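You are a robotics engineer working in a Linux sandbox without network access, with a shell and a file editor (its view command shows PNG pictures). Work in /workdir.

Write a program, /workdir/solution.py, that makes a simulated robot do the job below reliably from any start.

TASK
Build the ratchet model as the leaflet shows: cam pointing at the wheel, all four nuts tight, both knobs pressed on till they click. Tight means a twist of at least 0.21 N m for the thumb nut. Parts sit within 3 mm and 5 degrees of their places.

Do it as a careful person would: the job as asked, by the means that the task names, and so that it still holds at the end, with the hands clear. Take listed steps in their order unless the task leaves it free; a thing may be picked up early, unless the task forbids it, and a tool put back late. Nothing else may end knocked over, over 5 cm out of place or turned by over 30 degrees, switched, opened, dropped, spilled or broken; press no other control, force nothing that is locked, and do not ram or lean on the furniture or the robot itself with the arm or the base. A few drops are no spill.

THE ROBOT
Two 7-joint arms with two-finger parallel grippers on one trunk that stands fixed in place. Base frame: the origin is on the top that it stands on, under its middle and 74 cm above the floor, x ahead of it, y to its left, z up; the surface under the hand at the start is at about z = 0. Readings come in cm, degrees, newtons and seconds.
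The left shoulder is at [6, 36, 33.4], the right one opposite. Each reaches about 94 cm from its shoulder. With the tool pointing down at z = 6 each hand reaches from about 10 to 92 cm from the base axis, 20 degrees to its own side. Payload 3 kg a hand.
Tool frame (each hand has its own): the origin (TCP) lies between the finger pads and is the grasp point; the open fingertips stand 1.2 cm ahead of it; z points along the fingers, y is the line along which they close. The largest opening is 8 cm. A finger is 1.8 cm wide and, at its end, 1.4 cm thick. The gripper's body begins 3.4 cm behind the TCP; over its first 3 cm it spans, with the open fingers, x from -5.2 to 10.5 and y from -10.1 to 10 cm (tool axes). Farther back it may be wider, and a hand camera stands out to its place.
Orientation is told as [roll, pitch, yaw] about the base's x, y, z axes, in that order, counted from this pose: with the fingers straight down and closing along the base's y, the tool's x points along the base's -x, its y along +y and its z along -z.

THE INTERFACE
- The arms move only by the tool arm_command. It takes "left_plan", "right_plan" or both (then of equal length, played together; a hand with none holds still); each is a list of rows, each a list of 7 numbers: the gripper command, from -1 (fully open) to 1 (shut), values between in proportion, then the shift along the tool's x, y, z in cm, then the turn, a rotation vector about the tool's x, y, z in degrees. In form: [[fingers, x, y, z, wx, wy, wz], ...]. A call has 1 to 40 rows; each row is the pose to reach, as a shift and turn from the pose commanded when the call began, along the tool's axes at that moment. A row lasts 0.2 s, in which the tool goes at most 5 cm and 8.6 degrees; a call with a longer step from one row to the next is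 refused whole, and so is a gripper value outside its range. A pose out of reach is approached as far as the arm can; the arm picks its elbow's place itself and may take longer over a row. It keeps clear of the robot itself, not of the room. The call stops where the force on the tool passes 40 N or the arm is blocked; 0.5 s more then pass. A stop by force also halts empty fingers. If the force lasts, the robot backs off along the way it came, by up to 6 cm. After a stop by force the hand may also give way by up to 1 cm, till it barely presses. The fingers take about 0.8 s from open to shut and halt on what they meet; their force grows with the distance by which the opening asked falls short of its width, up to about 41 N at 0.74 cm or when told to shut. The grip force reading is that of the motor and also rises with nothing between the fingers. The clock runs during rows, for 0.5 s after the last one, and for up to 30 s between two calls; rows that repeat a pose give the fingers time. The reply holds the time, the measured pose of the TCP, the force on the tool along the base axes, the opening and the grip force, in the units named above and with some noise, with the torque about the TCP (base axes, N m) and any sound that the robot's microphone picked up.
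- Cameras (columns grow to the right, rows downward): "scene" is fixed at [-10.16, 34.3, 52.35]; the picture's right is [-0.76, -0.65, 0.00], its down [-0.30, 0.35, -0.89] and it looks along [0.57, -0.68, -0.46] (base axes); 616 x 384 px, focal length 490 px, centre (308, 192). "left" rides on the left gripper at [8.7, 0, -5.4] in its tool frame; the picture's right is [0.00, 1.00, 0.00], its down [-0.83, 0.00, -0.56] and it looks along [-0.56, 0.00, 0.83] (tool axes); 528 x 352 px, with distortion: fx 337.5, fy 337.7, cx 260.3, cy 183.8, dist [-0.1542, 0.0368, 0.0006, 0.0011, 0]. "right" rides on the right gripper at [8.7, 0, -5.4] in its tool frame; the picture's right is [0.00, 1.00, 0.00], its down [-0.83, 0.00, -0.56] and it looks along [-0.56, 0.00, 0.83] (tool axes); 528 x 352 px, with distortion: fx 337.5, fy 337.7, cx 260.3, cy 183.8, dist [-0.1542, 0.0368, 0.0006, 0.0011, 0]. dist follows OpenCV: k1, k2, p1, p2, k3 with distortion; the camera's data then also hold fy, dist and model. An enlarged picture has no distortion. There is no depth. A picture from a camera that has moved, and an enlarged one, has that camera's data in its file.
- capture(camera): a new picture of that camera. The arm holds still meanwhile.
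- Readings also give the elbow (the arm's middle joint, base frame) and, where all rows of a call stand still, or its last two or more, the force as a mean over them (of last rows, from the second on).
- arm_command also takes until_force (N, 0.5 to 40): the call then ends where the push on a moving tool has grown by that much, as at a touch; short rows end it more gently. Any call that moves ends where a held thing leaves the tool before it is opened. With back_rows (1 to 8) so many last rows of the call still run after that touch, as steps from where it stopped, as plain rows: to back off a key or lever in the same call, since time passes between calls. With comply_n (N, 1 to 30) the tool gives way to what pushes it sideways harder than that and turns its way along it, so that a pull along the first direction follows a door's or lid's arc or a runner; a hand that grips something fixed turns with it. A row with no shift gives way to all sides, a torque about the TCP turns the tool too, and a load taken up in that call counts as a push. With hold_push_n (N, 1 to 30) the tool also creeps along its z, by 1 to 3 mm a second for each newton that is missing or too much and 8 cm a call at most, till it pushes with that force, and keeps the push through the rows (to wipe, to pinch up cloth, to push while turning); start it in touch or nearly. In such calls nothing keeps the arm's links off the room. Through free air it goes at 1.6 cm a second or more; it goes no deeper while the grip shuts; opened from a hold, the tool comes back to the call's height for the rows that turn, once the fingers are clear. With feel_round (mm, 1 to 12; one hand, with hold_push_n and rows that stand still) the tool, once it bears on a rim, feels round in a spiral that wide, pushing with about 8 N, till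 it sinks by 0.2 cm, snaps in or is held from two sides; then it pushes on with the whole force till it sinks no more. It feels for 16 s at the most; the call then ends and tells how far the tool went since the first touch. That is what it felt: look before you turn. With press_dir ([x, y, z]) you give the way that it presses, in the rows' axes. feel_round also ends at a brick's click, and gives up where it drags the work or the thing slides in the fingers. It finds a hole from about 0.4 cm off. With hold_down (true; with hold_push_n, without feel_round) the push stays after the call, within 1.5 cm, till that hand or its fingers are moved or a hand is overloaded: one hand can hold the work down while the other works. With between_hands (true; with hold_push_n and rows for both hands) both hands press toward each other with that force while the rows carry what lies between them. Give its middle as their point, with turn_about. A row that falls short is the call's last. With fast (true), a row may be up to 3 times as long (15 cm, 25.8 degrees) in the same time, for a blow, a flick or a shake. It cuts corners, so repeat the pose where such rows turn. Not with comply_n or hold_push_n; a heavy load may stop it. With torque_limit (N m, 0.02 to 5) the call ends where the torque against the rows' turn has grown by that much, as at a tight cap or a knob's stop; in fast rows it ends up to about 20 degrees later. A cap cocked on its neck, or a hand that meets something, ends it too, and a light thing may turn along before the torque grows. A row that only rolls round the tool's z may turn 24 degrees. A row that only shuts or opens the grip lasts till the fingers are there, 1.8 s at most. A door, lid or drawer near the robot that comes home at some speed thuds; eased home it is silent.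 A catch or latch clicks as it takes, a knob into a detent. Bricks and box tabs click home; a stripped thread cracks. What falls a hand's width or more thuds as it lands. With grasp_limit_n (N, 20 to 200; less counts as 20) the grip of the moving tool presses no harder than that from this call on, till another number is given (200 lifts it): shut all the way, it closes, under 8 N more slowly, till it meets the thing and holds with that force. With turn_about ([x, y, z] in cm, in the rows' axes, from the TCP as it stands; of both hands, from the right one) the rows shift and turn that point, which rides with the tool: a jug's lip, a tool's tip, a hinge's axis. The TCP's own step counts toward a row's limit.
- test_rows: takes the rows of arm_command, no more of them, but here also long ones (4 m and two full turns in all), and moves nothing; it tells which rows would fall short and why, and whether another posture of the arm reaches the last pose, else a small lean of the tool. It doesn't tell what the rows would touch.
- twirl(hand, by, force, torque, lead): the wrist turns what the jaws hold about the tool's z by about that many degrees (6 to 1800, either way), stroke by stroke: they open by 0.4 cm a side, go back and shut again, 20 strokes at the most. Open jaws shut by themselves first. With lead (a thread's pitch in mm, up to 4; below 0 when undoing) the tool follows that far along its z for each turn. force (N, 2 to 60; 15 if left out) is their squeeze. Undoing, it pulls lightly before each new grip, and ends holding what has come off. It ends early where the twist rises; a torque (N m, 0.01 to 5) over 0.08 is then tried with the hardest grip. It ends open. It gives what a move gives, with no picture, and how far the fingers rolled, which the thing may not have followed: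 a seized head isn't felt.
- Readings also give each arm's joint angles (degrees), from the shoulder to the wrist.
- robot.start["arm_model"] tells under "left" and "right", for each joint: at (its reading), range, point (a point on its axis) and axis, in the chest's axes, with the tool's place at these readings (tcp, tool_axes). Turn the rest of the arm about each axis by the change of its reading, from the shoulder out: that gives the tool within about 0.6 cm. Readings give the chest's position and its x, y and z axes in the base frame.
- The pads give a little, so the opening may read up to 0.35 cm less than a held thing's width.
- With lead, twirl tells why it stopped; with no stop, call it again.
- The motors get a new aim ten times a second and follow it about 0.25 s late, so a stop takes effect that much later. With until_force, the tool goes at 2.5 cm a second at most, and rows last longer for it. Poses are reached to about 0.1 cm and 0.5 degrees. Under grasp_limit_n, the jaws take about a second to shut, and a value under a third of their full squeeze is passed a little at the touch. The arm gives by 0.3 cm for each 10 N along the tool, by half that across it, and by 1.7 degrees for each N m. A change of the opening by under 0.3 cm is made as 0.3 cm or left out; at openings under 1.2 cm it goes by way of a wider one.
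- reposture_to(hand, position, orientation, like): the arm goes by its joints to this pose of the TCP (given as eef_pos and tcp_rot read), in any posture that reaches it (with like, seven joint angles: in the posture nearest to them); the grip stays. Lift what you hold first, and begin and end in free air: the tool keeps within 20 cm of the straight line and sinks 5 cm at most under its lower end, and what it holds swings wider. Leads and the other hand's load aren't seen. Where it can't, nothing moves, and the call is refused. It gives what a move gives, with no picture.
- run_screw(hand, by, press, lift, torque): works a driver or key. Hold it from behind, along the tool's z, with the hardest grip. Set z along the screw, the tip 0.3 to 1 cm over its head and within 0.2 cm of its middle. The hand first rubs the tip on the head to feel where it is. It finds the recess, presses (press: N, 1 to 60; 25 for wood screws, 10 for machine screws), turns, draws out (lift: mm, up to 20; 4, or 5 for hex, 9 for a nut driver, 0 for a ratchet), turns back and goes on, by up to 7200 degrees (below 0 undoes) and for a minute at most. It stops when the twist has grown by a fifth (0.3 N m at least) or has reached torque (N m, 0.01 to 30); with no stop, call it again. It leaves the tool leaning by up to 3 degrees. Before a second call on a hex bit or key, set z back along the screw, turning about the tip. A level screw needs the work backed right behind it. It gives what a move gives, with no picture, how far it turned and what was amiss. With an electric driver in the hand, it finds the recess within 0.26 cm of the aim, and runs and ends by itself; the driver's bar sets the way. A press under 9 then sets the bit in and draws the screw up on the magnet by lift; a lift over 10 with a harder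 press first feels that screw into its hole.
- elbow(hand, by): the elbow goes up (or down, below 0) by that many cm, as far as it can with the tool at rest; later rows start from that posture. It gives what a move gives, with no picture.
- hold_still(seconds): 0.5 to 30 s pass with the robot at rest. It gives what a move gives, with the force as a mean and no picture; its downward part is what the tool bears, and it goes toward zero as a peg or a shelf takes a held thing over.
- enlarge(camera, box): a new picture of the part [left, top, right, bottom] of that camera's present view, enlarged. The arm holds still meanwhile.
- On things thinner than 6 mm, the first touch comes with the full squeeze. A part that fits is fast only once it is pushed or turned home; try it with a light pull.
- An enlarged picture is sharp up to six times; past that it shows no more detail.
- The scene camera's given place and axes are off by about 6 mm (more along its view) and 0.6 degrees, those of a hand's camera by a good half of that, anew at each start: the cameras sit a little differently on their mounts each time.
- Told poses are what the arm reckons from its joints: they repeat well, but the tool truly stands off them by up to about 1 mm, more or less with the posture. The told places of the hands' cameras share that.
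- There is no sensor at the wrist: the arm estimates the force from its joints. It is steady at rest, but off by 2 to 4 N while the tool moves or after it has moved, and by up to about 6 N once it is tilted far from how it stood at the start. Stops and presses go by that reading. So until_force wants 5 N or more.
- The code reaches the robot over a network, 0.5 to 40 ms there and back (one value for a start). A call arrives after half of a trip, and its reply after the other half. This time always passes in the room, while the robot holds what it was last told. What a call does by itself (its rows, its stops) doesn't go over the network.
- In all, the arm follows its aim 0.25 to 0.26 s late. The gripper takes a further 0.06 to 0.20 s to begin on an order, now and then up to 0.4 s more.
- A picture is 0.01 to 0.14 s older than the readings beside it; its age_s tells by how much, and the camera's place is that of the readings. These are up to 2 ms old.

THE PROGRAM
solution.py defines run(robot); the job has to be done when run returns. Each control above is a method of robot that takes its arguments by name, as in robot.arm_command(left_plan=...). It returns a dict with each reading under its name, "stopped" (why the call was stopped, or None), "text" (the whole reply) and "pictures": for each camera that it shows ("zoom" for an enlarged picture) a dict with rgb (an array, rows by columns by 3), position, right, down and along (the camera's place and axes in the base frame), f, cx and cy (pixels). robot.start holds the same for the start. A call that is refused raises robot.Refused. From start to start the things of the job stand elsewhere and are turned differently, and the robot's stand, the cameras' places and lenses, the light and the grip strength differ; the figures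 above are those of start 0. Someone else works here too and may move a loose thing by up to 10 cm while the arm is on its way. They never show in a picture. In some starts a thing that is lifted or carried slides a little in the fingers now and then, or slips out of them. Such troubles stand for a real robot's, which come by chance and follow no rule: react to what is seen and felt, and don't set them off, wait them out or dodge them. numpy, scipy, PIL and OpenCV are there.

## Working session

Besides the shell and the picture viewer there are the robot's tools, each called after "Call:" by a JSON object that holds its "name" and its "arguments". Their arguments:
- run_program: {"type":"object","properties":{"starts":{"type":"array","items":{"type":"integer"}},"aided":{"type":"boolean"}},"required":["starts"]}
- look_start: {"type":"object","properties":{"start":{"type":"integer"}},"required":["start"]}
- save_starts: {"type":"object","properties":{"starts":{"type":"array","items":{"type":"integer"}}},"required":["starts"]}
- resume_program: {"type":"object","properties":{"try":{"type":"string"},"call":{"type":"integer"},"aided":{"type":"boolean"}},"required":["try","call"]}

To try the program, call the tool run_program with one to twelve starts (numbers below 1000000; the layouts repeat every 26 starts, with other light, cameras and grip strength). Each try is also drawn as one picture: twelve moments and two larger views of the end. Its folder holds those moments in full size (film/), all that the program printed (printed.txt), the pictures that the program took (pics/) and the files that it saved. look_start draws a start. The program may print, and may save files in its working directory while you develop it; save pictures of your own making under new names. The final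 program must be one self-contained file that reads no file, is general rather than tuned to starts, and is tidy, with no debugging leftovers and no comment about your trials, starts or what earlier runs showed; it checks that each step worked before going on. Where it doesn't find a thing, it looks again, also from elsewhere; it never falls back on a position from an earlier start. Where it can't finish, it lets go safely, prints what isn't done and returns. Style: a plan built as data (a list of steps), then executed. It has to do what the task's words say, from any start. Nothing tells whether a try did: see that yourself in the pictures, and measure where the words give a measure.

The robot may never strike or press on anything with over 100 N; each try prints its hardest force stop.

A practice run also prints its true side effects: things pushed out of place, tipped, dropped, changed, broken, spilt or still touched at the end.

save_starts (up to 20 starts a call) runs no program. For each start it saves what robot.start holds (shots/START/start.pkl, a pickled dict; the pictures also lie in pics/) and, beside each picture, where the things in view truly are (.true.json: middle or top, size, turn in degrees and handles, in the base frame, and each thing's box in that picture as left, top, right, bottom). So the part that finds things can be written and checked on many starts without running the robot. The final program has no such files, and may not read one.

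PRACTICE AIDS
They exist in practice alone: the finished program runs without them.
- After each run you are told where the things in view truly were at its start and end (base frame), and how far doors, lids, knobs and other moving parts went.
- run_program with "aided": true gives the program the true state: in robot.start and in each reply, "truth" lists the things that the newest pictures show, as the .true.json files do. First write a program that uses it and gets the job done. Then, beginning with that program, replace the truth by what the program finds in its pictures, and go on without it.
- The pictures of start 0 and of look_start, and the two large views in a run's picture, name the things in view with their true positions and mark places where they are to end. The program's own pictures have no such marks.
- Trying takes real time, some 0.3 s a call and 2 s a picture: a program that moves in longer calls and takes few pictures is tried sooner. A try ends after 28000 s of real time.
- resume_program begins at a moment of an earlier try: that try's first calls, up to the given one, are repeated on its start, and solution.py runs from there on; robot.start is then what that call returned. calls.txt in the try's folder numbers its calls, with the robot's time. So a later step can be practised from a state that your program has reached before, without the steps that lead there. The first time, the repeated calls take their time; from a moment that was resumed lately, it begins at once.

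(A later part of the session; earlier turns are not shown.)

```bash
cd /workdir; cat src/3_room.py src/4_arm.py
```

```text
# ---------------------------------------------------------------- what the arms must keep clear of

CORNER, CELL, CELLS = np.array([-10.0, -100.0]), 0.25, (360, 600)    # the map of the table
TALLEST = 28.0      # nothing on the table is taken to be higher
WALL_GAP = 1.5      # from the table's edge to the wall
RAIL_HEIGHT, RAIL_DEPTH = 21.0, 1.2    # from about this height on, a rail may stand out from the wall


def balls_along(start, end, radius, count):
    return [(*point, radius) for point in np.linspace(start, end, count)]


MAST = np.array([(0, 0, 1.2, 5.2)] + [(x, y, 9.8, 1.3) for x in (6, 4, 2, 0, -3, -6) for y in (-1.6, 1.6)]
                + balls_along((-0.4, -0.3, 5), (-16, 0, 79), 3.3, 26))


def cell_of(points):
    return (np.asarray(points)[..., :2] - CORNER) / CELL


def at_cells(grid, points):
    cells = np.clip(np.rint(cell_of(points)).astype(int), 0, np.array(CELLS) - 1)
    return grid[cells[..., 0], cells[..., 1]]


def grown(grid, by):
    size = 2 * int(round(by / CELL)) + 1
    return cv2.dilate(grid, cv2.getStructuringElement(cv2.MORPH_ELLIPSE, (size, size)))


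def fill(image, pixels, value):
    """Paint the convex hull of some pixels."""
    return cv2.fillConvexPoly(image, cv2.convexHull(np.int32(np.clip(pixels, -9999, 9999) * 16)), value, shift=4)


def outline_mask(thing, prism):
    """The cells of the map over which one prism of a thing stands, and the height of its top."""
    corners = carry(thing.frame, prism.corners())
    return fill(np.zeros(CELLS, np.uint8), cell_of(corners)[:, ::-1], 1), corners[:, 2].max()


class Room:
    """Walls, the fixed things on the table and the parts, as far as they have been seen."""

    def __init__(self):
        self.walls = []    # the table's edges along them: (unit normal towards the robot, offset)
        self.fixtures = np.full(CELLS, TALLEST, np.float32)
        self.things = []
        self.random = np.random.default_rng(0)
        self.update()

    def heights(self, without=()):
        grid = self.fixtures.copy()
        for thing in self.things:
            for prism in thing.kind.prisms if thing not in without else ():
                if prism.high > prism.low:
                    mask, top = outline_mask(thing, prism)
                    grid = np.maximum(grid, mask * np.float32(top))
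        return grid

    def update(self, without=()):
        """Work out, in cubes of 1 cm, how far every point is from what stands on the table."""
        coarse = grown(self.heights(without), 0.5)[::4, ::4]
        self.distances = ndimage.distance_transform_edt(np.arange(45) > coarse[..., None] + 0.4)

    def to_table(self, points):
        index = np.concatenate([points[..., :2] - CORNER, points[..., 2:]], -1)
        inside = ndimage.map_coordinates(self.distances, np.moveaxis(index, -1, 0), order=1, mode="nearest")
        return inside + np.maximum(points[..., 2] - 44, 0) + np.minimum(points[..., 2], 0)

    def to_walls(self, points):
        edges = np.min([points[..., :2] @ normal - offset for normal, offset in self.walls], axis=0)
        return edges + WALL_GAP - RAIL_DEPTH * (points[..., 2] > RAIL_HEIGHT)


# ---------------------------------------------------------------- the arms

SHOULDERS = {"right": (6, -36), "left": (6, 36)}
LINKS = [(0, 33.3, 0), (0, 0, -90), (0, 31.6, 90), (8.25, 0, 90), (-8.25, 38.4, -90), (0, 0, 90), (8.8, 0, 90)]
JOINT_LOW = np.array([-164.0, -99.0, -164.0, -174.0, -164.0, 1.0, -164.0])
JOINT_HIGH = np.array([164.0, 99.0, 164.0, -6.0, 164.0, 211.0, 164.0])
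JOINT_WEIGHT = np.array([1.0, 1.0, 0.8, 0.8, 0.5, 0.5, 0.25])
HAND = 8
LINK_BALLS = {    # balls that cover each link, in its own frame
    0: [(0, 0, 3, 7.5), (-7, 3, 3, 7.5), (-7, -3, 3, 7.5), (0, 0, 10, 6.2), (-6, 0, 8, 7)],
    1: balls_along((0, 0, -17), (0, -3, -6), 6.0, 3),
    2: balls_along((0, 0, -7), (0, 0, 7), 6.2, 3) + balls_along((0, -7, 4), (0, -19, 0), 6.0, 3),
    3: balls_along((0, 0, -10), (4, 3, -4), 5.8, 3),
    4: balls_along((0, 0, -6.5), (0, 0, 6.5), 5.9, 3) + balls_along((-4, 4, 3), (-8.25, 10, 0), 5.8, 2),
    5: balls_along((0, 0, -24), (0, 3, -19), 5.8, 2) + balls_along((0, 7, -15), (0, 9, -5), 3.6, 4)
    + balls_along((0, 8, 0), (0, 0, 0), 5.2, 3),
    6: balls_along((8.8, 3.5, 0), (8.8, -1, 0), 5.0, 2),
    7: [(0, 0, 7, 4.7), (4.5, 4.5, 8.3, 3)],
    HAND: balls_along((0, -7.5, -6.6), (0, 7.5, -6.6), 3.5, 6) + balls_along((0, -4.8, -0.5), (0, 4.8, -0.5), 1.8, 3)
    + [(8.7, 0, -6.2, 2.5), (5, 0, -8.5, 2), (-3.8, 0, -6.4, 2.2)]}
GUARD_BALLS = {    # the robot refuses a posture in which those of the wrist and hand meet those of the shoulder
    0: balls_along((0.6, 0.6, 6.3), (0.5, 0.6, 12.4), 8.5, 4),
    1: balls_along((0.7, -1.7, -21.1), (-1.6, -2.4, -5.9), 6.0, 5),
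    2: balls_along((-0.6, -8.8, -10.8), (-0.1, -8.7, 10.4), 10.3, 5) + balls_along((0.6, -6.5, 2.3), (0.2, -18.8, -0.7), 6.0, 4),
    5: balls_along((-0.5, 8, 0.6), (2.3, 0, -0.6), 6.3, 3) + [(0, 8.3, -6, 3.0)],
    6: balls_along((5.9, 6.3, 0), (10.4, 1, 0), 1.6, 3) + balls_along((0, 0, 1), (7.5, 0, 0.4), 3.9, 3),
    7: balls_along((0, 0, 7), (8, 3.5, 2.6), 0.6, 3),
    HAND: balls_along((0.2, -7.9, -5.3), (0.2, 7.9, -5.3), 3.7, 7) + balls_along((0.2, -7.4, -8.3), (0.2, 7.4, -8.3), 4.2, 6)
    + [(8.1, 0, -7.1, 3.9), (7.9, 0, -8, 3.9), (-3.3, 0.7, -5.3, 3.3), (-3, 0.6, -6.4, 3.3)]
    + balls_along((0, 0.5, 0.2), (0, 1.4, -2.5), 2.8, 3) + balls_along((0, -0.5, 0.2), (0, -1.4, -2.5), 2.8, 3)}
(BALL_LINK, BALLS), (GUARD_LINK, GUARDS) = (
    (np.repeat(list(table), list(map(len, table.values()))), np.vstack(list(table.values())))
    for table in (LINK_BALLS, GUARD_BALLS))
OPEN = 8.0
FINGERTIP = 1.2
TRAVEL_GAP = 2.5


def link_step(index, angle):
    offset, rise, twist = LINKS[index]
    ca, sa = round(np.cos(np.radians(twist))), round(np.sin(np.radians(twist)))
    c, s = np.cos(np.radians(angle)), np.sin(np.radians(angle))
    step = np.zeros(np.shape(angle) + (4, 4))
    step[..., 0, 0], step[..., 0, 1], step[..., 0, 3], step[..., 3, 3] = c, -s, offset, 1
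    step[..., 1, 0], step[..., 1, 1], step[..., 1, 2], step[..., 1, 3] = s * ca, c * ca, -sa, -sa * rise
    step[..., 2, 0], step[..., 2, 1], step[..., 2, 2], step[..., 2, 3] = s * sa, c * sa, ca, ca * rise
    return step


def guards_at(opening):
    """The guard's balls, with those of the fingers set to an opening."""
    guards = GUARDS.copy()
    guards[-6:, 1] += np.sign(guards[-6:, 1]) * opening / 2
    return guards


def hand_prisms(opening):
    """The fingers, the gripper's body and what is mounted on it, in the tool frame."""
    fingers = [brick(0.9, thick / 2, low, high, y=side * (opening + thick) / 2) for side in (1, -1)
               for thick, low, high in ((1.5, -0.6, FINGERTIP), (2.1, -2.0, -0.6), (2.7, -3.4, -2.0))]
    return fingers + [brick(2.2, 10.2, -10, -3.4), brick(1.3, 1.6, -8.1, -4.7, x=-3.9),
                      brick(1.8, 1.8, -8.0, -4.6, x=8.7)]


def lowest_of_hand(tool):
    return lowest(tool, np.vstack([prism.corners() for prism in hand_prisms(OPEN)]))


@cache
def hand_points(opening):
    """Points all over the faces of the hand that look towards the work."""
    points = []
    for prism in hand_prisms(opening):
        xs, ys = (np.linspace(a, b, int((b - a) / 0.55) + 2) for a, b in zip(prism.outline[2], prism.outline[0]))
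        points += itertools.product(xs, ys, [prism.high])
        points += itertools.product(xs[[0, -1]], ys[::2], [prism.low, (prism.low + prism.high) / 2])
    return np.array(points)


class Chain:
    """The kinematics of one arm.  Joint angles are counted as the links' table counts them."""

    def __init__(self, side):
        right = side == "right"
        self.signs = np.array([1, 1, 1, -1, 1, -1, 1] if right else [-1, 1, -1, -1, -1, -1, -1], float)
        self.zeros = np.array([0, 0, 0, 0, 0, 180, 45 if right else -45], float)
        self.foot = pose((*SHOULDERS[side], 0.1))
        self.flange = upright(0, 0, 20.7, 135 if right else -135)

    def frames(self, joints):
        frames = [np.broadcast_to(self.foot, joints.shape[:-1] + (4, 4))]
        for index in range(7):
            frames.append(frames[-1] @ link_step(index, joints[..., index]))
        return np.stack(frames + [frames[-1] @ self.flange], -3)

    def tool(self, joints):
        return self.frames(joints)[..., HAND, :, :]

    def balls(self, joints, links=BALL_LINK, balls=BALLS):
        frames = np.take(self.frames(joints), links, -3)
        return (frames[..., :3, :3] @ balls[:, :3, None])[..., 0] + frames[..., :3, 3]

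    def guard_gap(self, joints, opening):
        """How far each posture is from one that the robot refuses because the arm would meet its own shoulder."""
        centres, outer = self.balls(joints, GUARD_LINK, guards_at(opening)), GUARD_LINK > 2
        return ball_gaps(centres[..., outer, :], GUARDS[outer, 3], centres[..., ~outer, :], GUARDS[~outer, 3])

    def postures(self, tool):
        """All postures that reach a pose, sampled along the last joint."""
        q7 = np.arange(-162, 163, 3.0)
        wrist = inverse(self.foot) @ tool @ inverse(self.flange) @ inverse(link_step(6, q7))
        sx, sy, sz = (inverse(wrist) @ [0, 0, LINKS[0][1], 1])[:, :3].T
        jog, upper, fore = LINKS[3][0], LINKS[2][1], LINKS[4][1]
        a, b = np.hypot(jog, upper), np.hypot(jog, fore)
        with np.errstate(invalid="ignore"):
            q4 = (np.arccos((a * a + b * b - sx * sx - sy * sy - sz * sz) / (2 * a * b))
                  - np.pi - np.arctan(jog / upper) - np.arctan(jog / fore))
            across = jog - jog * np.cos(q4) - upper * np.sin(q4)
            spread = np.arccos((jog * np.sin(q4) - upper * np.cos(q4) - fore) / np.hypot(sx, sy))
        found = []
        for bend, flip in itertools.product((1, -1), repeat=2):
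            q6 = np.arctan2(sx, sy) + bend * spread
            q5 = np.arctan2(sz / across, (np.cos(q6) * sx - np.sin(q6) * sy) / across)
            middle = np.degrees([q4, q5, q6])
            middle[2] = (middle[2] + 70) % 360 - 70
            forearm = link_step(3, middle[0]) @ link_step(4, middle[1]) @ link_step(5, middle[2])
            axes = flip * wrist[:, :3, :3] @ forearm[:, :3, :3].transpose(0, 2, 1)
            shoulder = np.degrees([np.arctan2(axes[:, 1, 2], axes[:, 0, 2]),
                                   flip * np.arccos(np.clip(flip * axes[:, 2, 2], -1, 1)),
                                   np.arctan2(axes[:, 2, 1], -axes[:, 2, 0])])
            found.append(np.vstack([shoulder, middle, q7]).T)
        found = np.vstack(found)
        return found[joint_margin(found) >= 0]

    def follow(self, joints, shift):
        """From each of some postures: those on the way when the tool is shifted straight, and whether it gets there."""
        start, count, path = self.tool(joints), int(length(shift).max()) + 1, [joints]
        for share in np.minimum(np.arange(1, count + 2) / count, 1):
            frames = self.frames(path[-1])
            now, axes = frames[:, HAND], frames[:, 1:HAND, :3, 2]
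            rates = np.concatenate([np.cross(axes, now[:, None, :3, 3] - frames[:, 1:HAND, :3, 3]), axes], -1)
            twist = Rotation.from_matrix(start[:, :3, :3] @ np.swapaxes(now[:, :3, :3], 1, 2)).as_rotvec()
            error = np.c_[start[:, :3, 3] + share * np.asarray(shift) - now[:, :3, 3], twist]
            change = rates @ np.linalg.solve(np.swapaxes(rates, 1, 2) @ rates + 1e-6 * np.eye(6), error[..., None])
            path.append(path[-1] + np.degrees(change[..., 0]))
        path = np.array(path)
        steps = np.abs(np.diff(path, axis=0)).max(-1)
        return path, (steps.max(0) < 8) & (steps[-1] < 1) & (joint_margin(path).min(0) > 1.5)


def joint_margin(joints):
    return np.minimum(joints - JOINT_LOW, JOINT_HIGH - joints).min(-1)


def ball_gaps(centres, radii, others, other_radii):
    """The least gap between two sets of balls, for each posture."""
    squares = ((centres ** 2).sum(-1)[..., None] + (others ** 2).sum(-1)[..., None, :]
               - 2 * centres @ np.swapaxes(others, -1, -2))
    return (np.sqrt(np.maximum(squares, 0)) - radii[:, None] - other_radii).min((-1, -2), initial=99)


class Arm:
    """One arm: where it stands, where it may go, and its moves."""

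    def __init__(self, robot, side, room):
        self.robot, self.side, self.room, self.chain = robot, side, room, Chain(side)
        self.rest = np.array([0, -45, 0, -95, 0, 60, 45.0] if side == "right" else [75, -25, 0, -110, 0, 85, 0.0])
        self.other = None
        self.load, self.grip = None, None    # the thing in the fingers and its pose in the tool frame
        self.fingers = -1.0
        self.failed = []    # tool poses at which something went wrong
        self.clicks = 0     # how many have been heard during its moves
        self.read(robot.start)

    def read(self, reply):
        def reading(name):
            return np.array(reply[f"{self.side}_{name}"], float)
        self.tool = pose(reading("eef_pos"), turn("xyz", reading("tcp_rot")) @ FINGERS_DOWN)
        self.joints = reading("joint angles") * self.chain.signs + self.chain.zeros
        self.width, self.force, self.twist = float(reading("grip_width")), reading("ft_force"), reading("torque")[2]
        if self.load:
            self.load.frame = self.tool @ self.grip
        return reply

    def gap(self, joints, working=False, other=None, laden=True):
        """The least room round the arm in each posture.  At work, the hand may come near the table."""
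        if joints.ndim > 2 or not 0 < len(joints) <= 300:
            gaps = in_pieces(lambda some: self.gap(some, working, other, laden), joints.reshape(-1, 7), 300)
            return gaps.reshape(joints.shape[:-1])
        links, balls = BALL_LINK, BALLS
        if self.load and laden and not working:
            extra = np.array([(*carry(self.grip, (*xy, prism.low + 0.5)), 1.0) for prism in self.load.kind.prisms
                              for xy in prism.outline[::len(prism.outline) // 4]])
            links, balls = np.r_[links, [HAND] * len(extra)], np.vstack([balls, extra])
        centres, radii = self.chain.balls(joints, links, balls), balls[:, 3]
        height_on_link = np.where(links == 2, -balls[:, 1], 0)
        moving = (links > 2) | (height_on_link > 10)
        exposed = moving & ((links < HAND) | (not working))
        other = self.other.joints if other is None else other
        guards, outer = self.chain.balls(joints, GUARD_LINK, GUARDS), GUARD_LINK > 2
        other_balls, other_guards = self.other.chain.balls(other), self.other.chain.balls(other, GUARD_LINK, GUARDS)

        def between(these, those):
            return ball_gaps(centres[..., these, :], radii[these], centres[..., those, :], radii[those])
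        return np.min([
            (self.room.to_table(centres[..., exposed, :]) - radii[exposed]).min(-1),
            (self.room.to_walls(centres[..., exposed, :]) - radii[exposed]).min(-1),
            ball_gaps(centres[..., exposed, :], radii[exposed], MAST[:, :3], MAST[:, 3]),
            ball_gaps(centres[..., moving, :], radii[moving], other_balls, BALLS[:, 3]) - (1.0 if working else 4.6),
            ball_gaps(guards[..., outer, :], GUARDS[outer, 3], other_guards, GUARDS[:, 3]) - 0.5,
            self.chain.guard_gap(joints, 3.0 if working else OPEN),
            between(links == HAND, links < 3) + 1.5,
            between(links == HAND, (links > 2) & (links < 6)) + 1.5], axis=0)

    def awkwardness(self, joints, gaps):
        """Low for postures that are plain, roomy, away from the joints' ends and near the present one."""
        return (0.05 * np.abs(joints - self.joints) @ JOINT_WEIGHT + 0.1 * np.abs(joints[..., 2])
                + 0.05 * np.abs(joints[..., 4]) + 2 * np.maximum(10 - joint_margin(joints), 0)
                + np.maximum(joints[..., 3] + 45, 0) + 8 * np.maximum(4 - gaps, 0)
                + 0.5 * np.maximum(np.abs(joints[..., 4]) - 130, 0) * (joints[..., 3] < -160))

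    def roomy(self, joints):
        """Which of some postures leave room to work."""
        fits = in_pieces(lambda some: self.chain.guard_gap(some, 3.0), joints, 300) > 0.3
        fits[fits] = self.gap(joints[fits], working=True, other=self.other.rest) > 0.3
        return fits

    def rises(self, joints, lift):
        """From each of some postures at work: the posture after a lift into free air, and how awkward that is (inf: no way)."""
        lift = np.broadcast_to(lift, (len(joints), 3))
        path, possible = self.chain.follow(joints, lift)
        hovers, costs = path[-1], np.full(len(joints), np.inf)
        possible[possible] = self.gap(hovers[possible], other=self.other.rest, laden=False) > 0.3
        if possible.any():
            gaps = self.gap(np.vstack([path[:-2:2], path[-1:]])[:, possible], working=True, other=self.other.rest).min(0)
            swing = np.abs(hovers - joints).max(1) / length(lift)
            costs[possible] = np.where(gaps > 0.25, self.awkwardness(joints[possible], gaps) + swing[possible], np.inf)
        return hovers, costs

    def route(self, goal, room=TRAVEL_GAP):
        """A free path of straight legs in joint space: direct, or by two trees grown towards each other."""
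        ends = np.array([self.joints, goal])
        end_gaps = self.gap(ends) - 0.3

        def span(a, b):
            return length((a - b) * JOINT_WEIGHT)

        def free(a, b):
            steps = np.linspace(a, b, int(span(a, b) / 2) + 2)
            needed = np.minimum(room, (end_gaps + 0.05 * span(steps[:, None], ends)).min(1))
            return (self.gap(steps) >= needed).all()

        def sprouts(root):
            """The first paths of a tree: those on which the tool is drawn straight out of a corner."""
            yield [root]
            shifts = np.array(list(itertools.product((-16, 0, 16), (-8, 0, 8), (1, 12))))
            for steps in self.chain.follow(np.tile(root, (len(shifts), 1)), shifts)[0][4::4].swapaxes(0, 1):
                path = [root]
                for step in steps:
                    if joint_margin(step) < 2 or not free(path[-1], step):
                        break
                    path = path + [step]
                    yield path

        if free(*ends):
            return [goal]
        trees = [list(sprouts(end)) for end in ends]    # each tree is the list of its paths from the root
        for attempt in range(600):
            tree, other = trees[attempt % 2], trees[1 - attempt % 2]
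            share = self.room.random.random()
            aim = share * ends[0] + (1 - share) * ends[1] + self.room.random.normal(0, 20 + attempt / 5, 7)
            aim = np.clip(aim, JOINT_LOW + 5, JOINT_HIGH - 5)
            near = min(tree, key=lambda path: span(path[-1], aim))
            aim = near[-1] + (aim - near[-1]) * min(1, self.room.random.uniform(10, 60) / span(aim, near[-1]))
            if not free(near[-1], aim):
                continue
            tree.append(near + [aim])
            facing = min(other, key=lambda path: span(path[-1], aim))
            if free(aim, facing[-1]):
                path = (tree[-1] + facing[::-1])[::-1 if attempt % 2 else 1]
                legs = [0]
                while legs[-1] < len(path) - 1:
                    legs.append(next((k for k in range(len(path) - 1, legs[-1] + 1, -1)
                                      if free(path[legs[-1]], path[k])), legs[-1] + 1))
                return [path[k] for k in legs[1:]]
        if room > 1:
            return self.route(goal, room * 0.55)
        raise Refusal("no free path")

    def swing(self, start, end):
        """Follow a leg, in pieces that the arm accepts and on which the tool stays near a straight line."""
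        tools = self.chain.tool(np.linspace(start, end, 9))
        places = tools[:, :3, 3]
        if (length(places - np.linspace(places[0], places[-1], 9)).max() < 12
                and places[:, 2].min() > places[[0, -1], 2].min() - 3):
            angles = Rotation.from_matrix(tools[-1, :3, :3] @ FINGERS_DOWN).as_euler("xyz", degrees=True)
            try:
                reply = self.call("reposture_to", hand=self.side, position=places[-1].tolist(), orientation=angles.tolist(),
                                  like=((end - self.chain.zeros) * self.chain.signs).tolist())
            except Refusal:
                if np.abs(end - start).max() < 10:
                    raise
            else:
                if reply["stopped"]:
                    raise Trouble(f"the {self.side} arm was stopped on its way")
                return
        self.swing(start, (start + end) / 2)
        self.swing((start + end) / 2, end)

    def travel(self, goal, tolerance=1):
        """Go through free air to a posture."""
        if np.abs(goal - self.joints).max() > tolerance:
            for start, end in itertools.pairwise([self.joints] + self.route(goal)):
                self.swing(start, end)

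    def go(self, tools):
        """Go through free air to whichever of some tool poses suits the arm best."""
        joints = np.vstack([self.chain.postures(tool) for tool in tools])
        gaps = self.gap(joints)
        joints, gaps = joints[gaps > TRAVEL_GAP], gaps[gaps > TRAVEL_GAP]
        trouble = Trouble("out of reach")
        for best in np.argsort(self.awkwardness(joints, gaps))[:60:20]:
            try:
                self.travel(joints[best])
                return self.settle()
            except Trouble as refusal:
                trouble = refusal
        raise trouble

    def call(self, control, **arguments):
        try:
            reply = self.other.read(self.read(getattr(self.robot, control)(**arguments)))
        except self.robot.Refused as refusal:
            raise Refusal(f"{control} was refused: {refusal}") from refusal
        self.clicks += any(word in reply["text"].partition("heard")[2] for word in ("snap", "click"))
        if self.load and (self.width < 0.3 or "left the tool" in reply["text"]):
            thing, self.load = self.load, None
            raise Slipped(thing)
        return reply

    def play(self, steps, **guards):
        """Send rows of shifts and turns in the tool's axes, with the fingers as they are."""
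        reply = self.call("arm_command", **{f"{self.side}_plan": [[self.fingers, *map(float, step)] for step in steps]}, **guards)
        if "out of reach" in reply["text"]:
            raise Refusal(f"the {self.side} hand fell short")
        return reply

    def move(self, goal, step=2.5, **guards):
        """Take the tool straight to a pose, at so many cm a row."""
        way = unscrew(inverse(self.tool) @ goal)
        count = int(np.clip(max(length(way[:3]) / step, length(way[3:]) / 7) + 1, 1, 39))
        return self.play([way * min(row / count, 1) for row in range(1, count + 2)], **guards)

    def shift(self, by, **options):
        return self.move(pose(by) @ self.tool, **options)

    def rise_to(self, height):
        return self.shift((0, 0, height - self.tool[2, 3]))

    def roll(self, degrees, advance=0.0, **guards):
        """Turn the tool about its own axis, and shift it along that axis."""
        count = int(abs(degrees) / 23) + 1
        return self.play(np.linspace(0, (0, 0, advance, 0, 0, degrees), count + 1)[1:], **guards)

    def spin(self, degrees):
        """Turn the last joint alone."""
        joints = self.joints + np.eye(7)[6] * degrees
        self.swing(self.joints, joints)

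    def set_fingers(self, opening):
        self.fingers = float(1 - 2 * np.clip(opening / OPEN, 0, 1))
        return self.play(np.zeros((2, 6)))

    def settle(self):
        return self.call("hold_still", seconds=0.5)
```

```bash
cd /workdir; cat src/8_planner.py
```

```text
# ---------------------------------------------------------------- ways to take a thing and to put it down

CARRY_HEIGHT = 10.5    # of a part's underside above the table: clear of the studs and shafts
# ways out from a grasp, as (across the closing line, up); the later ones serve where there is no room for the first
LIFTS = (*((across, CARRY_HEIGHT) for across in (0, 6, -6, 3, -3, 10)), (0, 5), (8, 7), (-8, 7))
LEANS = (0, 12, -12, 24, -22, 36, -30, 45, 52, 58)


@dataclass
class Approach:
    """A pose at which the hand works, and the posture in free air from which the arm goes straight to it."""
    tool: np.ndarray
    joints: np.ndarray
    hover: np.ndarray
    lift: np.ndarray
    opening: float
    cost: float

    @property
    def height(self):
        """Of the tool in free air."""
        return self.tool[2, 3] + self.lift[2]


@dataclass
class Way:
    """One hold that serves both to take a thing and to put it down.  A rough one turns the thing as it shuts."""
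    arm: Arm
    thing: Thing
    take: Approach
    put: Approach
    rough: bool = False


def finger_depth(lean):
    """How far below the TCP the fingers reach when the tool leans about the closing line."""
    return FINGERTIP * np.cos(np.radians(lean)) + 0.9 * np.abs(np.sin(np.radians(lean)))


def grip_for(kind, yaw, lean):
    """The tool's pose in a part's frame, with the fingertips at their height."""
    return upright(0, 0, kind.tips + finger_depth(lean), yaw) @ pose(axes=turn("y", lean) @ FINGERS_DOWN)


def turned_round(kind, frame):
    """The poses that are as good as this one for a part of this kind."""
    return [frame] if kind.closing else [frame @ upright(0, 0, 0, yaw) for yaw in range(0, 360, 15)]


def stances(arms, leans):
    """Pairs of an arm and a lean: upright before leaning, the first arm before the second."""
    return sorted(itertools.product(arms, leans), key=lambda pair: abs(pair[1]) + 20 * arms.index(pair[0]))


def lifts_from(frame):
    """Straight ways up from a part's place: to the height of carrying, or for a high place to a little less."""
    return [(0, CARRY_HEIGHT - less - frame[2, 3]) for less in ((0, 1, 1.8) if frame[2, 3] > 5 else (0,))]


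def release_opening(kind):
    return kind.width + 0.45


class Planner:
    """Finds ways for a hand to come down on one thing and on the place where it is to go."""

    def __init__(self, room, thing):
        room.update([thing])
        self.room, self.thing, self.kind = room, thing, thing.kind
        self.others = [other for other in room.things if other is not thing]
        self.feet = np.vstack([GUARDS[GUARD_LINK == 0] + (x, y, 0.1, 0) for x, y in SHOULDERS.values()])
        self.near, self.wide = grown(room.fixtures, 0.25), grown(room.fixtures, 1)

    def hand_costs(self, tools, opening, also=()):
        """For each tool pose: 0 where the hand has room, more where it is cramped, inf where it does not fit."""
        hand = guards_at(opening)[GUARD_LINK == HAND]

        def costs_of(tools):
            points = carry(tools, hand_points(opening))
            walls = self.room.to_walls(points).min(1)
            if length(tools[:, :2, 3]).min() < 25:
                walls = np.minimum(walls, 0.5 + ball_gaps(points, np.zeros(points.shape[1]), MAST[:22, :3], MAST[:22, 3]))
            near, wide = ((points[..., 2] - at_cells(heights, points)).min(1) for heights in (self.near, self.wide))
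            gaps = np.where((walls < 0.6) | (near < 0.15), 0, to_shoulder(tools).clip(None, 1))
            for thing in (*self.others, *also):
                close = (gaps > 0.15) & (length(tools[:, :2, 3] - thing.frame[:2, 3]) < thing.kind.extent + 16)
                gaps[close] = np.minimum(gaps[close], thing.clearance(points[close]).min(1))
            return np.where(gaps > 0.15, 10.0 * (walls < 1.6) + 10.0 * (wide < 0.15) + 20 * (1 - gaps), np.inf)

        def to_shoulder(tools):
            return ball_gaps(carry(tools, hand[:, :3]), hand[:, 3], self.feet[:, :3], self.feet[:, 3]) - 0.1

        tools = np.reshape(tools, (-1, 4, 4))
        costs, free = np.full(len(tools), np.inf), in_pieces(to_shoulder, tools, 2000) > 0.15
        costs[free] = in_pieces(costs_of, tools[free], 72)
        return costs

    def approaches(self, arm, tools, openings, lifts, also=(), extra_costs=0):
        """Ways to reach any of some tool poses from above, the cheap ones first."""
        tools = np.array(tools)
        fits = np.array([self.hand_costs(tools, opening, also) + 4 * rank for rank, opening in enumerate(openings)]) + extra_costs
        for failed in arm.failed:
            unlike = np.abs((tools - failed) * (2, 2, 2, 0.3)).max((1, 2))
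            fits += np.where(unlike > 0.2, 20 * (1 - unlike).clip(0), np.inf)
        order = np.argsort(fits.min(0))[:np.isfinite(fits.min(0)).sum()]
        for batch in (order[start:start + 24] for start in range(0, min(len(order), 720), 24)):
            postures = [arm.chain.postures(tool) for tool in tools[batch]]
            joints, which = np.vstack(postures), np.repeat(batch, list(map(len, postures)))
            roomy = arm.roomy(joints)
            joints, which = joints[roomy], which[roomy]
            for rank, (across, up) in enumerate(lifts if roomy.any() else ()):
                shifts = across * np.cross(tools[which, :3, 1], (0, 0, 1)) + (0, 0, up)
                hovers, costs = arm.rises(joints, shifts)
                costs = costs + fits.min(0)[which] + 8 * rank
                bests = (np.where(which == index, costs, np.inf).argmin() for index in set(which[costs < np.inf]))
                for k in sorted(bests, key=lambda k: costs[k]):
                    tool, opening = tools[which[k]], openings[fits[:, which[k]].argmin()]
                    steps = np.outer((0.12, 0.25, 0.45, 0.7, 1), shifts[k])
                    if self.hand_costs(pose(steps) @ tool, opening, also).max() < np.inf and (not across or self.clears(steps)):
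                        yield Approach(tool, joints[k], hovers[k], shifts[k], opening, costs[k])

    def clears(self, shifts):
        """Whether the thing, so shifted, stays clear of the others."""
        points = carry(self.thing.frame, self.kind.corners) + shifts[:, None]
        return all(thing.clearance(points).min() > 0.4 for thing in self.others)

    def puts(self, arm, grip, goals, facing=None):
        """Ways to bring the thing to any of some goals; with the camera towards a point, if one is given."""
        tools = np.array([frame @ grip for goal in goals for frame in turned_round(self.kind, goal)])
        costs = 0 if facing is None else 10 + (tools[:, :2, 0] * (facing - tools[:, :2, 3])).sum(1)
        return self.approaches(arm, tools, [release_opening(self.kind)], lifts_from(goals[0]), (), costs)

    def ways(self, arms, start, goals, leans=LEANS, facing=None):
        """Proper holds that take the thing from a pose to any of some goals, best first."""
        kind = self.kind
        for yaws, (arm, lean) in itertools.product([kind.closing] if kind.closing else [(0,), (5, 10)], stances(arms, leans)):
            found = []
            for rank, grip in enumerate(grip_for(kind, yaw, lean) for yaw in yaws):
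                tools, openings = [frame @ grip for frame in turned_round(kind, start)], (kind.width + 1.6, kind.width + 0.8)
                takes = list(itertools.islice(self.approaches(arm, tools, openings, LIFTS, [Thing(kind, start)], 0.6 * rank), 3))
                put = first(self.puts(arm, grip, goals, None if kind.closing else facing)) if takes else None
                found += [Way(arm, self.thing, take, put) for take in takes if put]
            yield from sorted(found, key=lambda way: way.take.cost + way.put.cost)

    def sweep(self, arm):
        """An upright hold on a round thing from which the hand can turn far, and how far it can."""
        grip, opening, angles = grip_for(self.kind, 0, 0), self.kind.width + 0.8, np.arange(-155.0, 156, 5)
        tools, options = [frame @ grip for frame in turned_round(self.kind, self.thing.frame)], []
        for approach in self.approaches(arm, tools, [opening], lifts_from(self.thing.frame)):
            turns = angles[angles >= approach.joints[6]] - approach.joints[6]
            joints = approach.joints + turns[:, None] * np.eye(7)[6]
            free = arm.gap(joints, working=True, other=arm.other.rest) > 0.7
            free &= self.hand_costs(arm.chain.tool(joints), opening) < np.inf
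            stroke = turns[np.logical_and.accumulate(free)].max(initial=0)
            options += [(approach.cost + 6000 / stroke, approach, stroke)] if stroke > 60 else []
        return min(options, key=lambda option: option[0], default=None)

    def pinches(self, headings, count=30000):
        """Holds picked at random on the thing as it lies: the tool poses, the points pinched, and how poor each hold is."""
        kind, frame, random = self.kind, self.thing.frame, self.room.random
        leans, heights = random.uniform(-42, 62, count), random.uniform(0.4, kind.height - 0.35, count)
        axes = turn("yz", np.c_[leans, random.choice(headings, count)]) @ FINGERS_DOWN
        anchors = carry(frame, np.c_[random.choice(kind.spine, count), np.zeros(count), heights])
        offsets = random.uniform((-0.7, -3, -0.3), (0.7, 3, 0.9), (count, 3))
        offsets[::2, 1] = 0
        places = anchors - (axes @ offsets[..., None])[..., 0]
        places[:, 2] = np.maximum(places[:, 2], lowest(frame, kind.corners).clip(0) + 0.22 + finger_depth(leans))
        across, aside, ahead = ((anchors - places)[:, None] @ axes)[:, 0].T
        inside = np.minimum(0.9 - np.abs(across), FINGERTIP - ahead)    # how far within the pads the point lies
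        widths = in_pieces(lambda lines: np.ptp(lines @ kind.corners.T, axis=1), axes[:, :, 1] @ frame[:3, :3], 2000)
        costs = (30 * (0.8 - inside).clip(0) + (2 + 2 * anchors[:, 2]) * np.abs(aside) + 0.1 * np.abs(leans)
                 + 2 * length(anchors - self.thing.centre) + 2 * (widths - widths.min()))
        return pose(places, axes)[inside > 0.25], anchors[inside > 0.25], costs[inside > 0.25]

    def rough_ways(self, arms, spots, headings=range(360), swing=0):
        """Holds at any turn and off the middle: the shutting fingers pull the thing in.

        On the way to one of the spots it may be swung about the closing line, towards upright."""
        (tools, anchors, costs), random = self.pinches(headings), self.room.random
        swings = random.choice((1, -1), len(tools)) * swing * random.uniform(0.85, 1, len(tools))
        swung = pose(axes=Rotation.from_rotvec(tools[:, :3, 1] * swings[:, None], degrees=True).as_matrix()) @ pose(-anchors)
        ends, frames = swung @ tools, swung @ self.thing.frame
        ends[:, :3, 3] -= ends[:, :3, 1] * (ends[:, :3, 1] * ends[:, :3, 3]).sum(1)[:, None]
        ends[:, 2, 3] -= in_pieces(lambda some: lowest(some, self.kind.corners), frames, 2000)
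        drops = (0.2 - in_pieces(lowest_of_hand, ends, 2000)).clip(0)
        ends[:, 2, 3] += drops
        askew = np.abs(tilt_of(frames) - (tilt_of(self.thing.frame) - swing))
        costs = costs + 20 * drops + askew
        good = np.flatnonzero((drops < 0.7) & (askew < 15) & ((costs < 42) | (not swing)))
        good = good[in_pieces(lowest_of_hand, tools[good], 2000) > 0.15]
        good = good[self.hand_costs(tools[good], 2.0) < np.inf]
        tools, ends, costs = tools[good], ends[good], costs[good]
        for arm in arms if len(good) else ():
            for take in itertools.islice(self.approaches(arm, tools, (3.2, 4.5, 6.2, OPEN), LIFTS, [self.thing], costs), 8):
                end = ends[np.abs(tools - take.tool).sum((1, 2)).argmin()]
                puts = (put for spot in spots for put in self.approaches(
                    arm, [upright(*spot, yaw) @ end for yaw in range(0, 360, 15)], [max(take.opening, 4.5)], LIFTS[:1]))
                yield from (Way(arm, self.thing, take, put, rough=True) for put in itertools.islice(puts, 1))

    def rightings(self, arms):
        """Holds that take a toppled thing to a free spot and turn it towards upright, or at least get it into the open."""
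        frame, spots = self.thing.frame, list(self.free_spots(arms))
        tilt = tilt_of(frame)
        if tilt < 35:
            yield from self.ways(arms, frame, [upright(*spot, yaw) for spot in spots[:3] for yaw in range(0, 360, 60)])
        if tilt < 150:
            heading = np.degrees(np.arctan2(frame[1, 2], frame[0, 2]))
            yield from self.rough_ways(arms, spots, (heading, heading + 180), min(tilt, 90))
        else:
            yield from self.rough_ways(arms, spots, yaw_of(frame) + np.arange(90, 450, 180 if self.kind.closing else 5), 90)
        yield from self.rough_ways(arms, spots)

    def slides(self, arms, count=1500):
        """Ways to reach into a corner, set one open finger on the thing and draw it out.

        Each is the arm, its approach outside the corner, and the shift from there to the thing."""
        random, centre, lift = self.room.random, self.thing.centre, np.array([0, 0, 7.0])
        shifts = np.array([7 * turn("z", heading)[:, 0] for heading in range(0, 360, 10)])
        to_robot = np.min([length((centre + shifts)[:, :2] - foot) for foot in [(0, 0), *SHOULDERS.values()]], 0)
        shifts = shifts[np.argsort(-to_robot.clip(None, 24) - self.room.to_walls(centre + shifts).clip(None, 12))[:8]]
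        shares = np.linspace(0.25, 1, 4)[:, None]
        shifts = [shift for shift in shifts if self.clears(shares * shift)]
        top = (*centre[:2], carry(self.thing.frame, self.kind.corners)[:, 2].max())
        for arm, _ in itertools.product(arms, range(60)):
            axes = turn("yxz", random.uniform((-15, -11, 0), (15, 11, 360), (count, 3))) @ FINGERS_DOWN
            tips = random.uniform((-0.6, 4.3, FINGERTIP), (0.6, 4.9, FINGERTIP), (count, 3))
            tips[::2, 1] *= -1
            tools = pose(top, axes) @ pose(-tips)
            tools = tools[(lowest_of_hand(tools) > 0.4) & (self.hand_costs(tools, OPEN) < np.inf)]
            for tool in tools[:10]:
                joints = arm.chain.postures(tool)
                joints = joints[arm.roomy(joints)]
                for shift in shifts if len(joints) else ():
                    path, possible = arm.chain.follow(joints, shift)
                    hovers, costs = arm.rises(path[-1], lift)
                    gaps = arm.gap(path, working=True, other=arm.other.rest).min(0) * possible * (costs < np.inf)
                    best, way_out = gaps.argmax(), np.vstack([shares * shift, shift + shares * lift])
                    if gaps[best] > 0.3 and self.hand_costs(pose(way_out) @ tool, OPEN).max() < np.inf:
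                        yield arm, Approach(pose(shift) @ tool, path[-1, best], hovers[best], lift, OPEN, -gaps[best]), -shift

    def free_spots(self, arms, reserved=False):
        """Places on the table with room for the thing and for a hand, the most open one first."""
        heights = np.maximum(self.room.heights([self.thing]), reserved * np.float32(BASE.height))
        clear, open_above = (ndimage.distance_transform_edt(heights <= limit) * CELL for limit in (0, 4.5))
        clear = clear - max(self.kind.extent, self.kind.height * self.thing.toppled)
        robot = np.min([length(MAP[..., :2] - foot) for foot in [(0, 0)] + [arm.chain.foot[:2, 3] for arm in arms]], 0)
        scores = np.minimum.reduce([4 * clear, open_above, self.room.to_walls(MAP), robot - 11]).clip(None, 12)
        scores -= 0.05 * length(MAP[..., :2] - (34, -25)) + 99 * ((clear < 1) | (scores < 3) | (MAP[..., 0] < 14))
        for _ in range(6):
            spot = MAP[np.unravel_index(scores.argmax(), CELLS)]
            if scores.max() > -50:
                yield spot
            scores[length(MAP - spot) < 8] = -99

    def stops(self, arms, goal, leans, reserved=False):
        """For some free spots: the poses on each from which a hold takes the thing to its goal, if it has one."""
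        for spot in self.free_spots(arms, reserved):
            frames = [upright(*spot, yaw) for yaw in range(0, 360, 30 if self.kind.closing else 360)]
            if frames := [frame for frame in frames if goal is None or any(self.ways(arms, frame, [goal], leans))]:
                yield frames

    def relays(self, arms, goal, leans, reserved=False):
        """Holds that take the thing to a stop on the way to its goal."""
        spots = []
        for frames in itertools.islice(self.stops(arms, goal, leans, reserved), 3):
            spots.append(frames[0][:3, 3])
            yield from self.ways(arms, self.thing.frame, frames)
        yield from self.rough_ways(arms, spots) if spots else ()


# ---------------------------------------------------------------- drawing the base out to where the hands can work on it

GRIP_ON_POSTS = [(*MAIN_POST, FACE + 1.6)] + [(*stud, FACE + 5.8) for stud in STUDS]
# places on the base, and how far from a shoulder they must be for the work on them
ROOM_FOR_WORKS, ROOM_FOR_SPACERS, ROOM_FOR_NUTS = (PAWL_PINS + BLOCK_PINS + [MAIN_POST], 21.0), (STUDS, 17.5), (STUDS, 22.5)
POST_OPENING = 3.0
GYRATION = 66.0    # cm squared: how the base's friction is spread, and so how readily it turns when it is drawn


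@dataclass
class Haul:
    """A straight pull on one of the base's posts."""
    arm: Arm
    post: np.ndarray
    take: Approach
    shift: np.ndarray
    swept: np.ndarray     # the cells of the map that it needs free
    blockers: list


def crowding(room, arms, frames, need, spare=0.0):
    """For each pose of the base: by how many cm some places on it are too near the robot's body or the fixed things."""
    places, radius = need
    places = np.array([carry(frame, [(*place, 0) for place in places]) for frame in frames])
    shoulders = np.min([length(places[..., :2] - arm.chain.foot[:2, 3]) for arm in arms], 0)
    tall = np.minimum(at_cells(ndimage.distance_transform_edt(room.fixtures < 9) * CELL, places), room.to_walls(places) - 6)
    room_left = np.min([shoulders - radius, length(places) - min(radius - 4, 15.5), tall - 7], 0)
    return (spare - room_left).clip(0).sum(1)


def drawn_along(frame, post, way, distance):
    """The poses that the base takes, cm by cm, when one of its posts is drawn along a direction."""
    frames = [frame]
    for _ in range(distance):
        place = carry(frames[-1], post) * (1, 1, 0)
        lever = place[:2] - frames[-1][:2, 3]
        spin = np.degrees((lever[0] * way[1] - lever[1] * way[0]) / (GYRATION + lever @ lever))
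        frames.append(upright(*place + way, spin) @ pose(-place) @ frames[-1])
    return frames


def hauls(room, arms, base, need):
    """Pulls that bring the base nearer to meeting a need for room, best first."""
    planner, slab, options = Planner(room, base), BASE.prisms[0], []
    rim = np.vstack([np.linspace(a, b, 8) for a, b in zip(slab.corners([0]), np.roll(slab.corners([0]), 1, 0))])
    outlines = [np.vstack([carry(thing.frame, prism.corners([0])) for prism in thing.kind.prisms]) for thing in planner.others]
    points, firsts = np.vstack(outlines), np.cumsum([0] + list(map(len, outlines)))[:-1]
    for post, heading in itertools.product(np.array(GRIP_ON_POSTS), range(0, 360, 15)):
        way = turn("z", heading)[:, 0]
        frames = drawn_along(base.frame, post, way, 14)
        gaps = np.array([length((np.abs(carry(inverse(frame), points)[:, :2]) - slab.outline[0]).clip(0)) for frame in frames])
        gaps = np.minimum.reduceat(gaps, firsts, axis=1)
        blocking = np.logical_or.accumulate(gaps < np.minimum(gaps[0] - 0.3, 2.5 + 0.1 * np.arange(15)[:, None]))
        stuck = np.logical_or.accumulate([at_cells(planner.wide, carry(frame, rim)).any() for frame in frames])
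        pushed = max(0, (base.frame[:3, :3] @ post) @ -way)
        options += [(blocking[n] @ [2.5 + 0.6 * thing.kind.extent for thing in planner.others] + (0.3 + 0.05 * pushed) * n, post, heading, frames[:n + 1], blocking[n])
                    for n in range(2, 15) if not stuck[n]]
    ends = [option[3][-1] for option in options] + [base.frame]
    now, later = (crowding(room, arms, ends, need, spare=1.2) for need in (need, ROOM_FOR_NUTS))
    costs = 8 * now[:-1] + 0.6 * later[:-1].clip(None, 20) + 3 * (later[:-1] > 1) + [option[0] for option in options]
    for index in (index for index in np.argsort(costs)[:200] if now[index] < 0.7 * now[-1]):
        _, post, heading, frames, blocking = options[index]
        shift, blockers = (len(frames) - 1) * turn("z", heading)[:, 0], list(itertools.compress(planner.others, blocking))
        planner.others = [thing for thing in room.things if thing is not base and thing not in blockers]
        tools = [upright(*carry(base.frame, post), heading + side) @ pose(axes=FINGERS_DOWN) for side in (90, 270)]
        tools = [tool for tool in tools if all(
            planner.hand_costs(pose(share * shift) @ tool, POST_OPENING, [Thing(BASE, frame)]) < np.inf
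            for share, frame in zip(np.linspace(0, 1, len(frames)), frames))]
        for arm in arms if tools else ():
            for take in planner.approaches(arm, tools, [POST_OPENING], [(0, CARRY_HEIGHT + 1 - post[2])], [base]):
                path, possible = arm.chain.follow(take.joints[None], shift)
                if (possible and arm.gap(path, working=True, other=arm.other.rest).min() > 0.5
                        and arm.rises(path[-1], take.lift)[1] < np.inf):
                    swept = np.max([outline_mask(Thing(BASE, frame), slab)[0] for frame in frames], 0)
                    yield Haul(arm, post, take, shift, grown(swept, 4), blockers)
        planner.others = [thing for thing in room.things if thing is not base]
```

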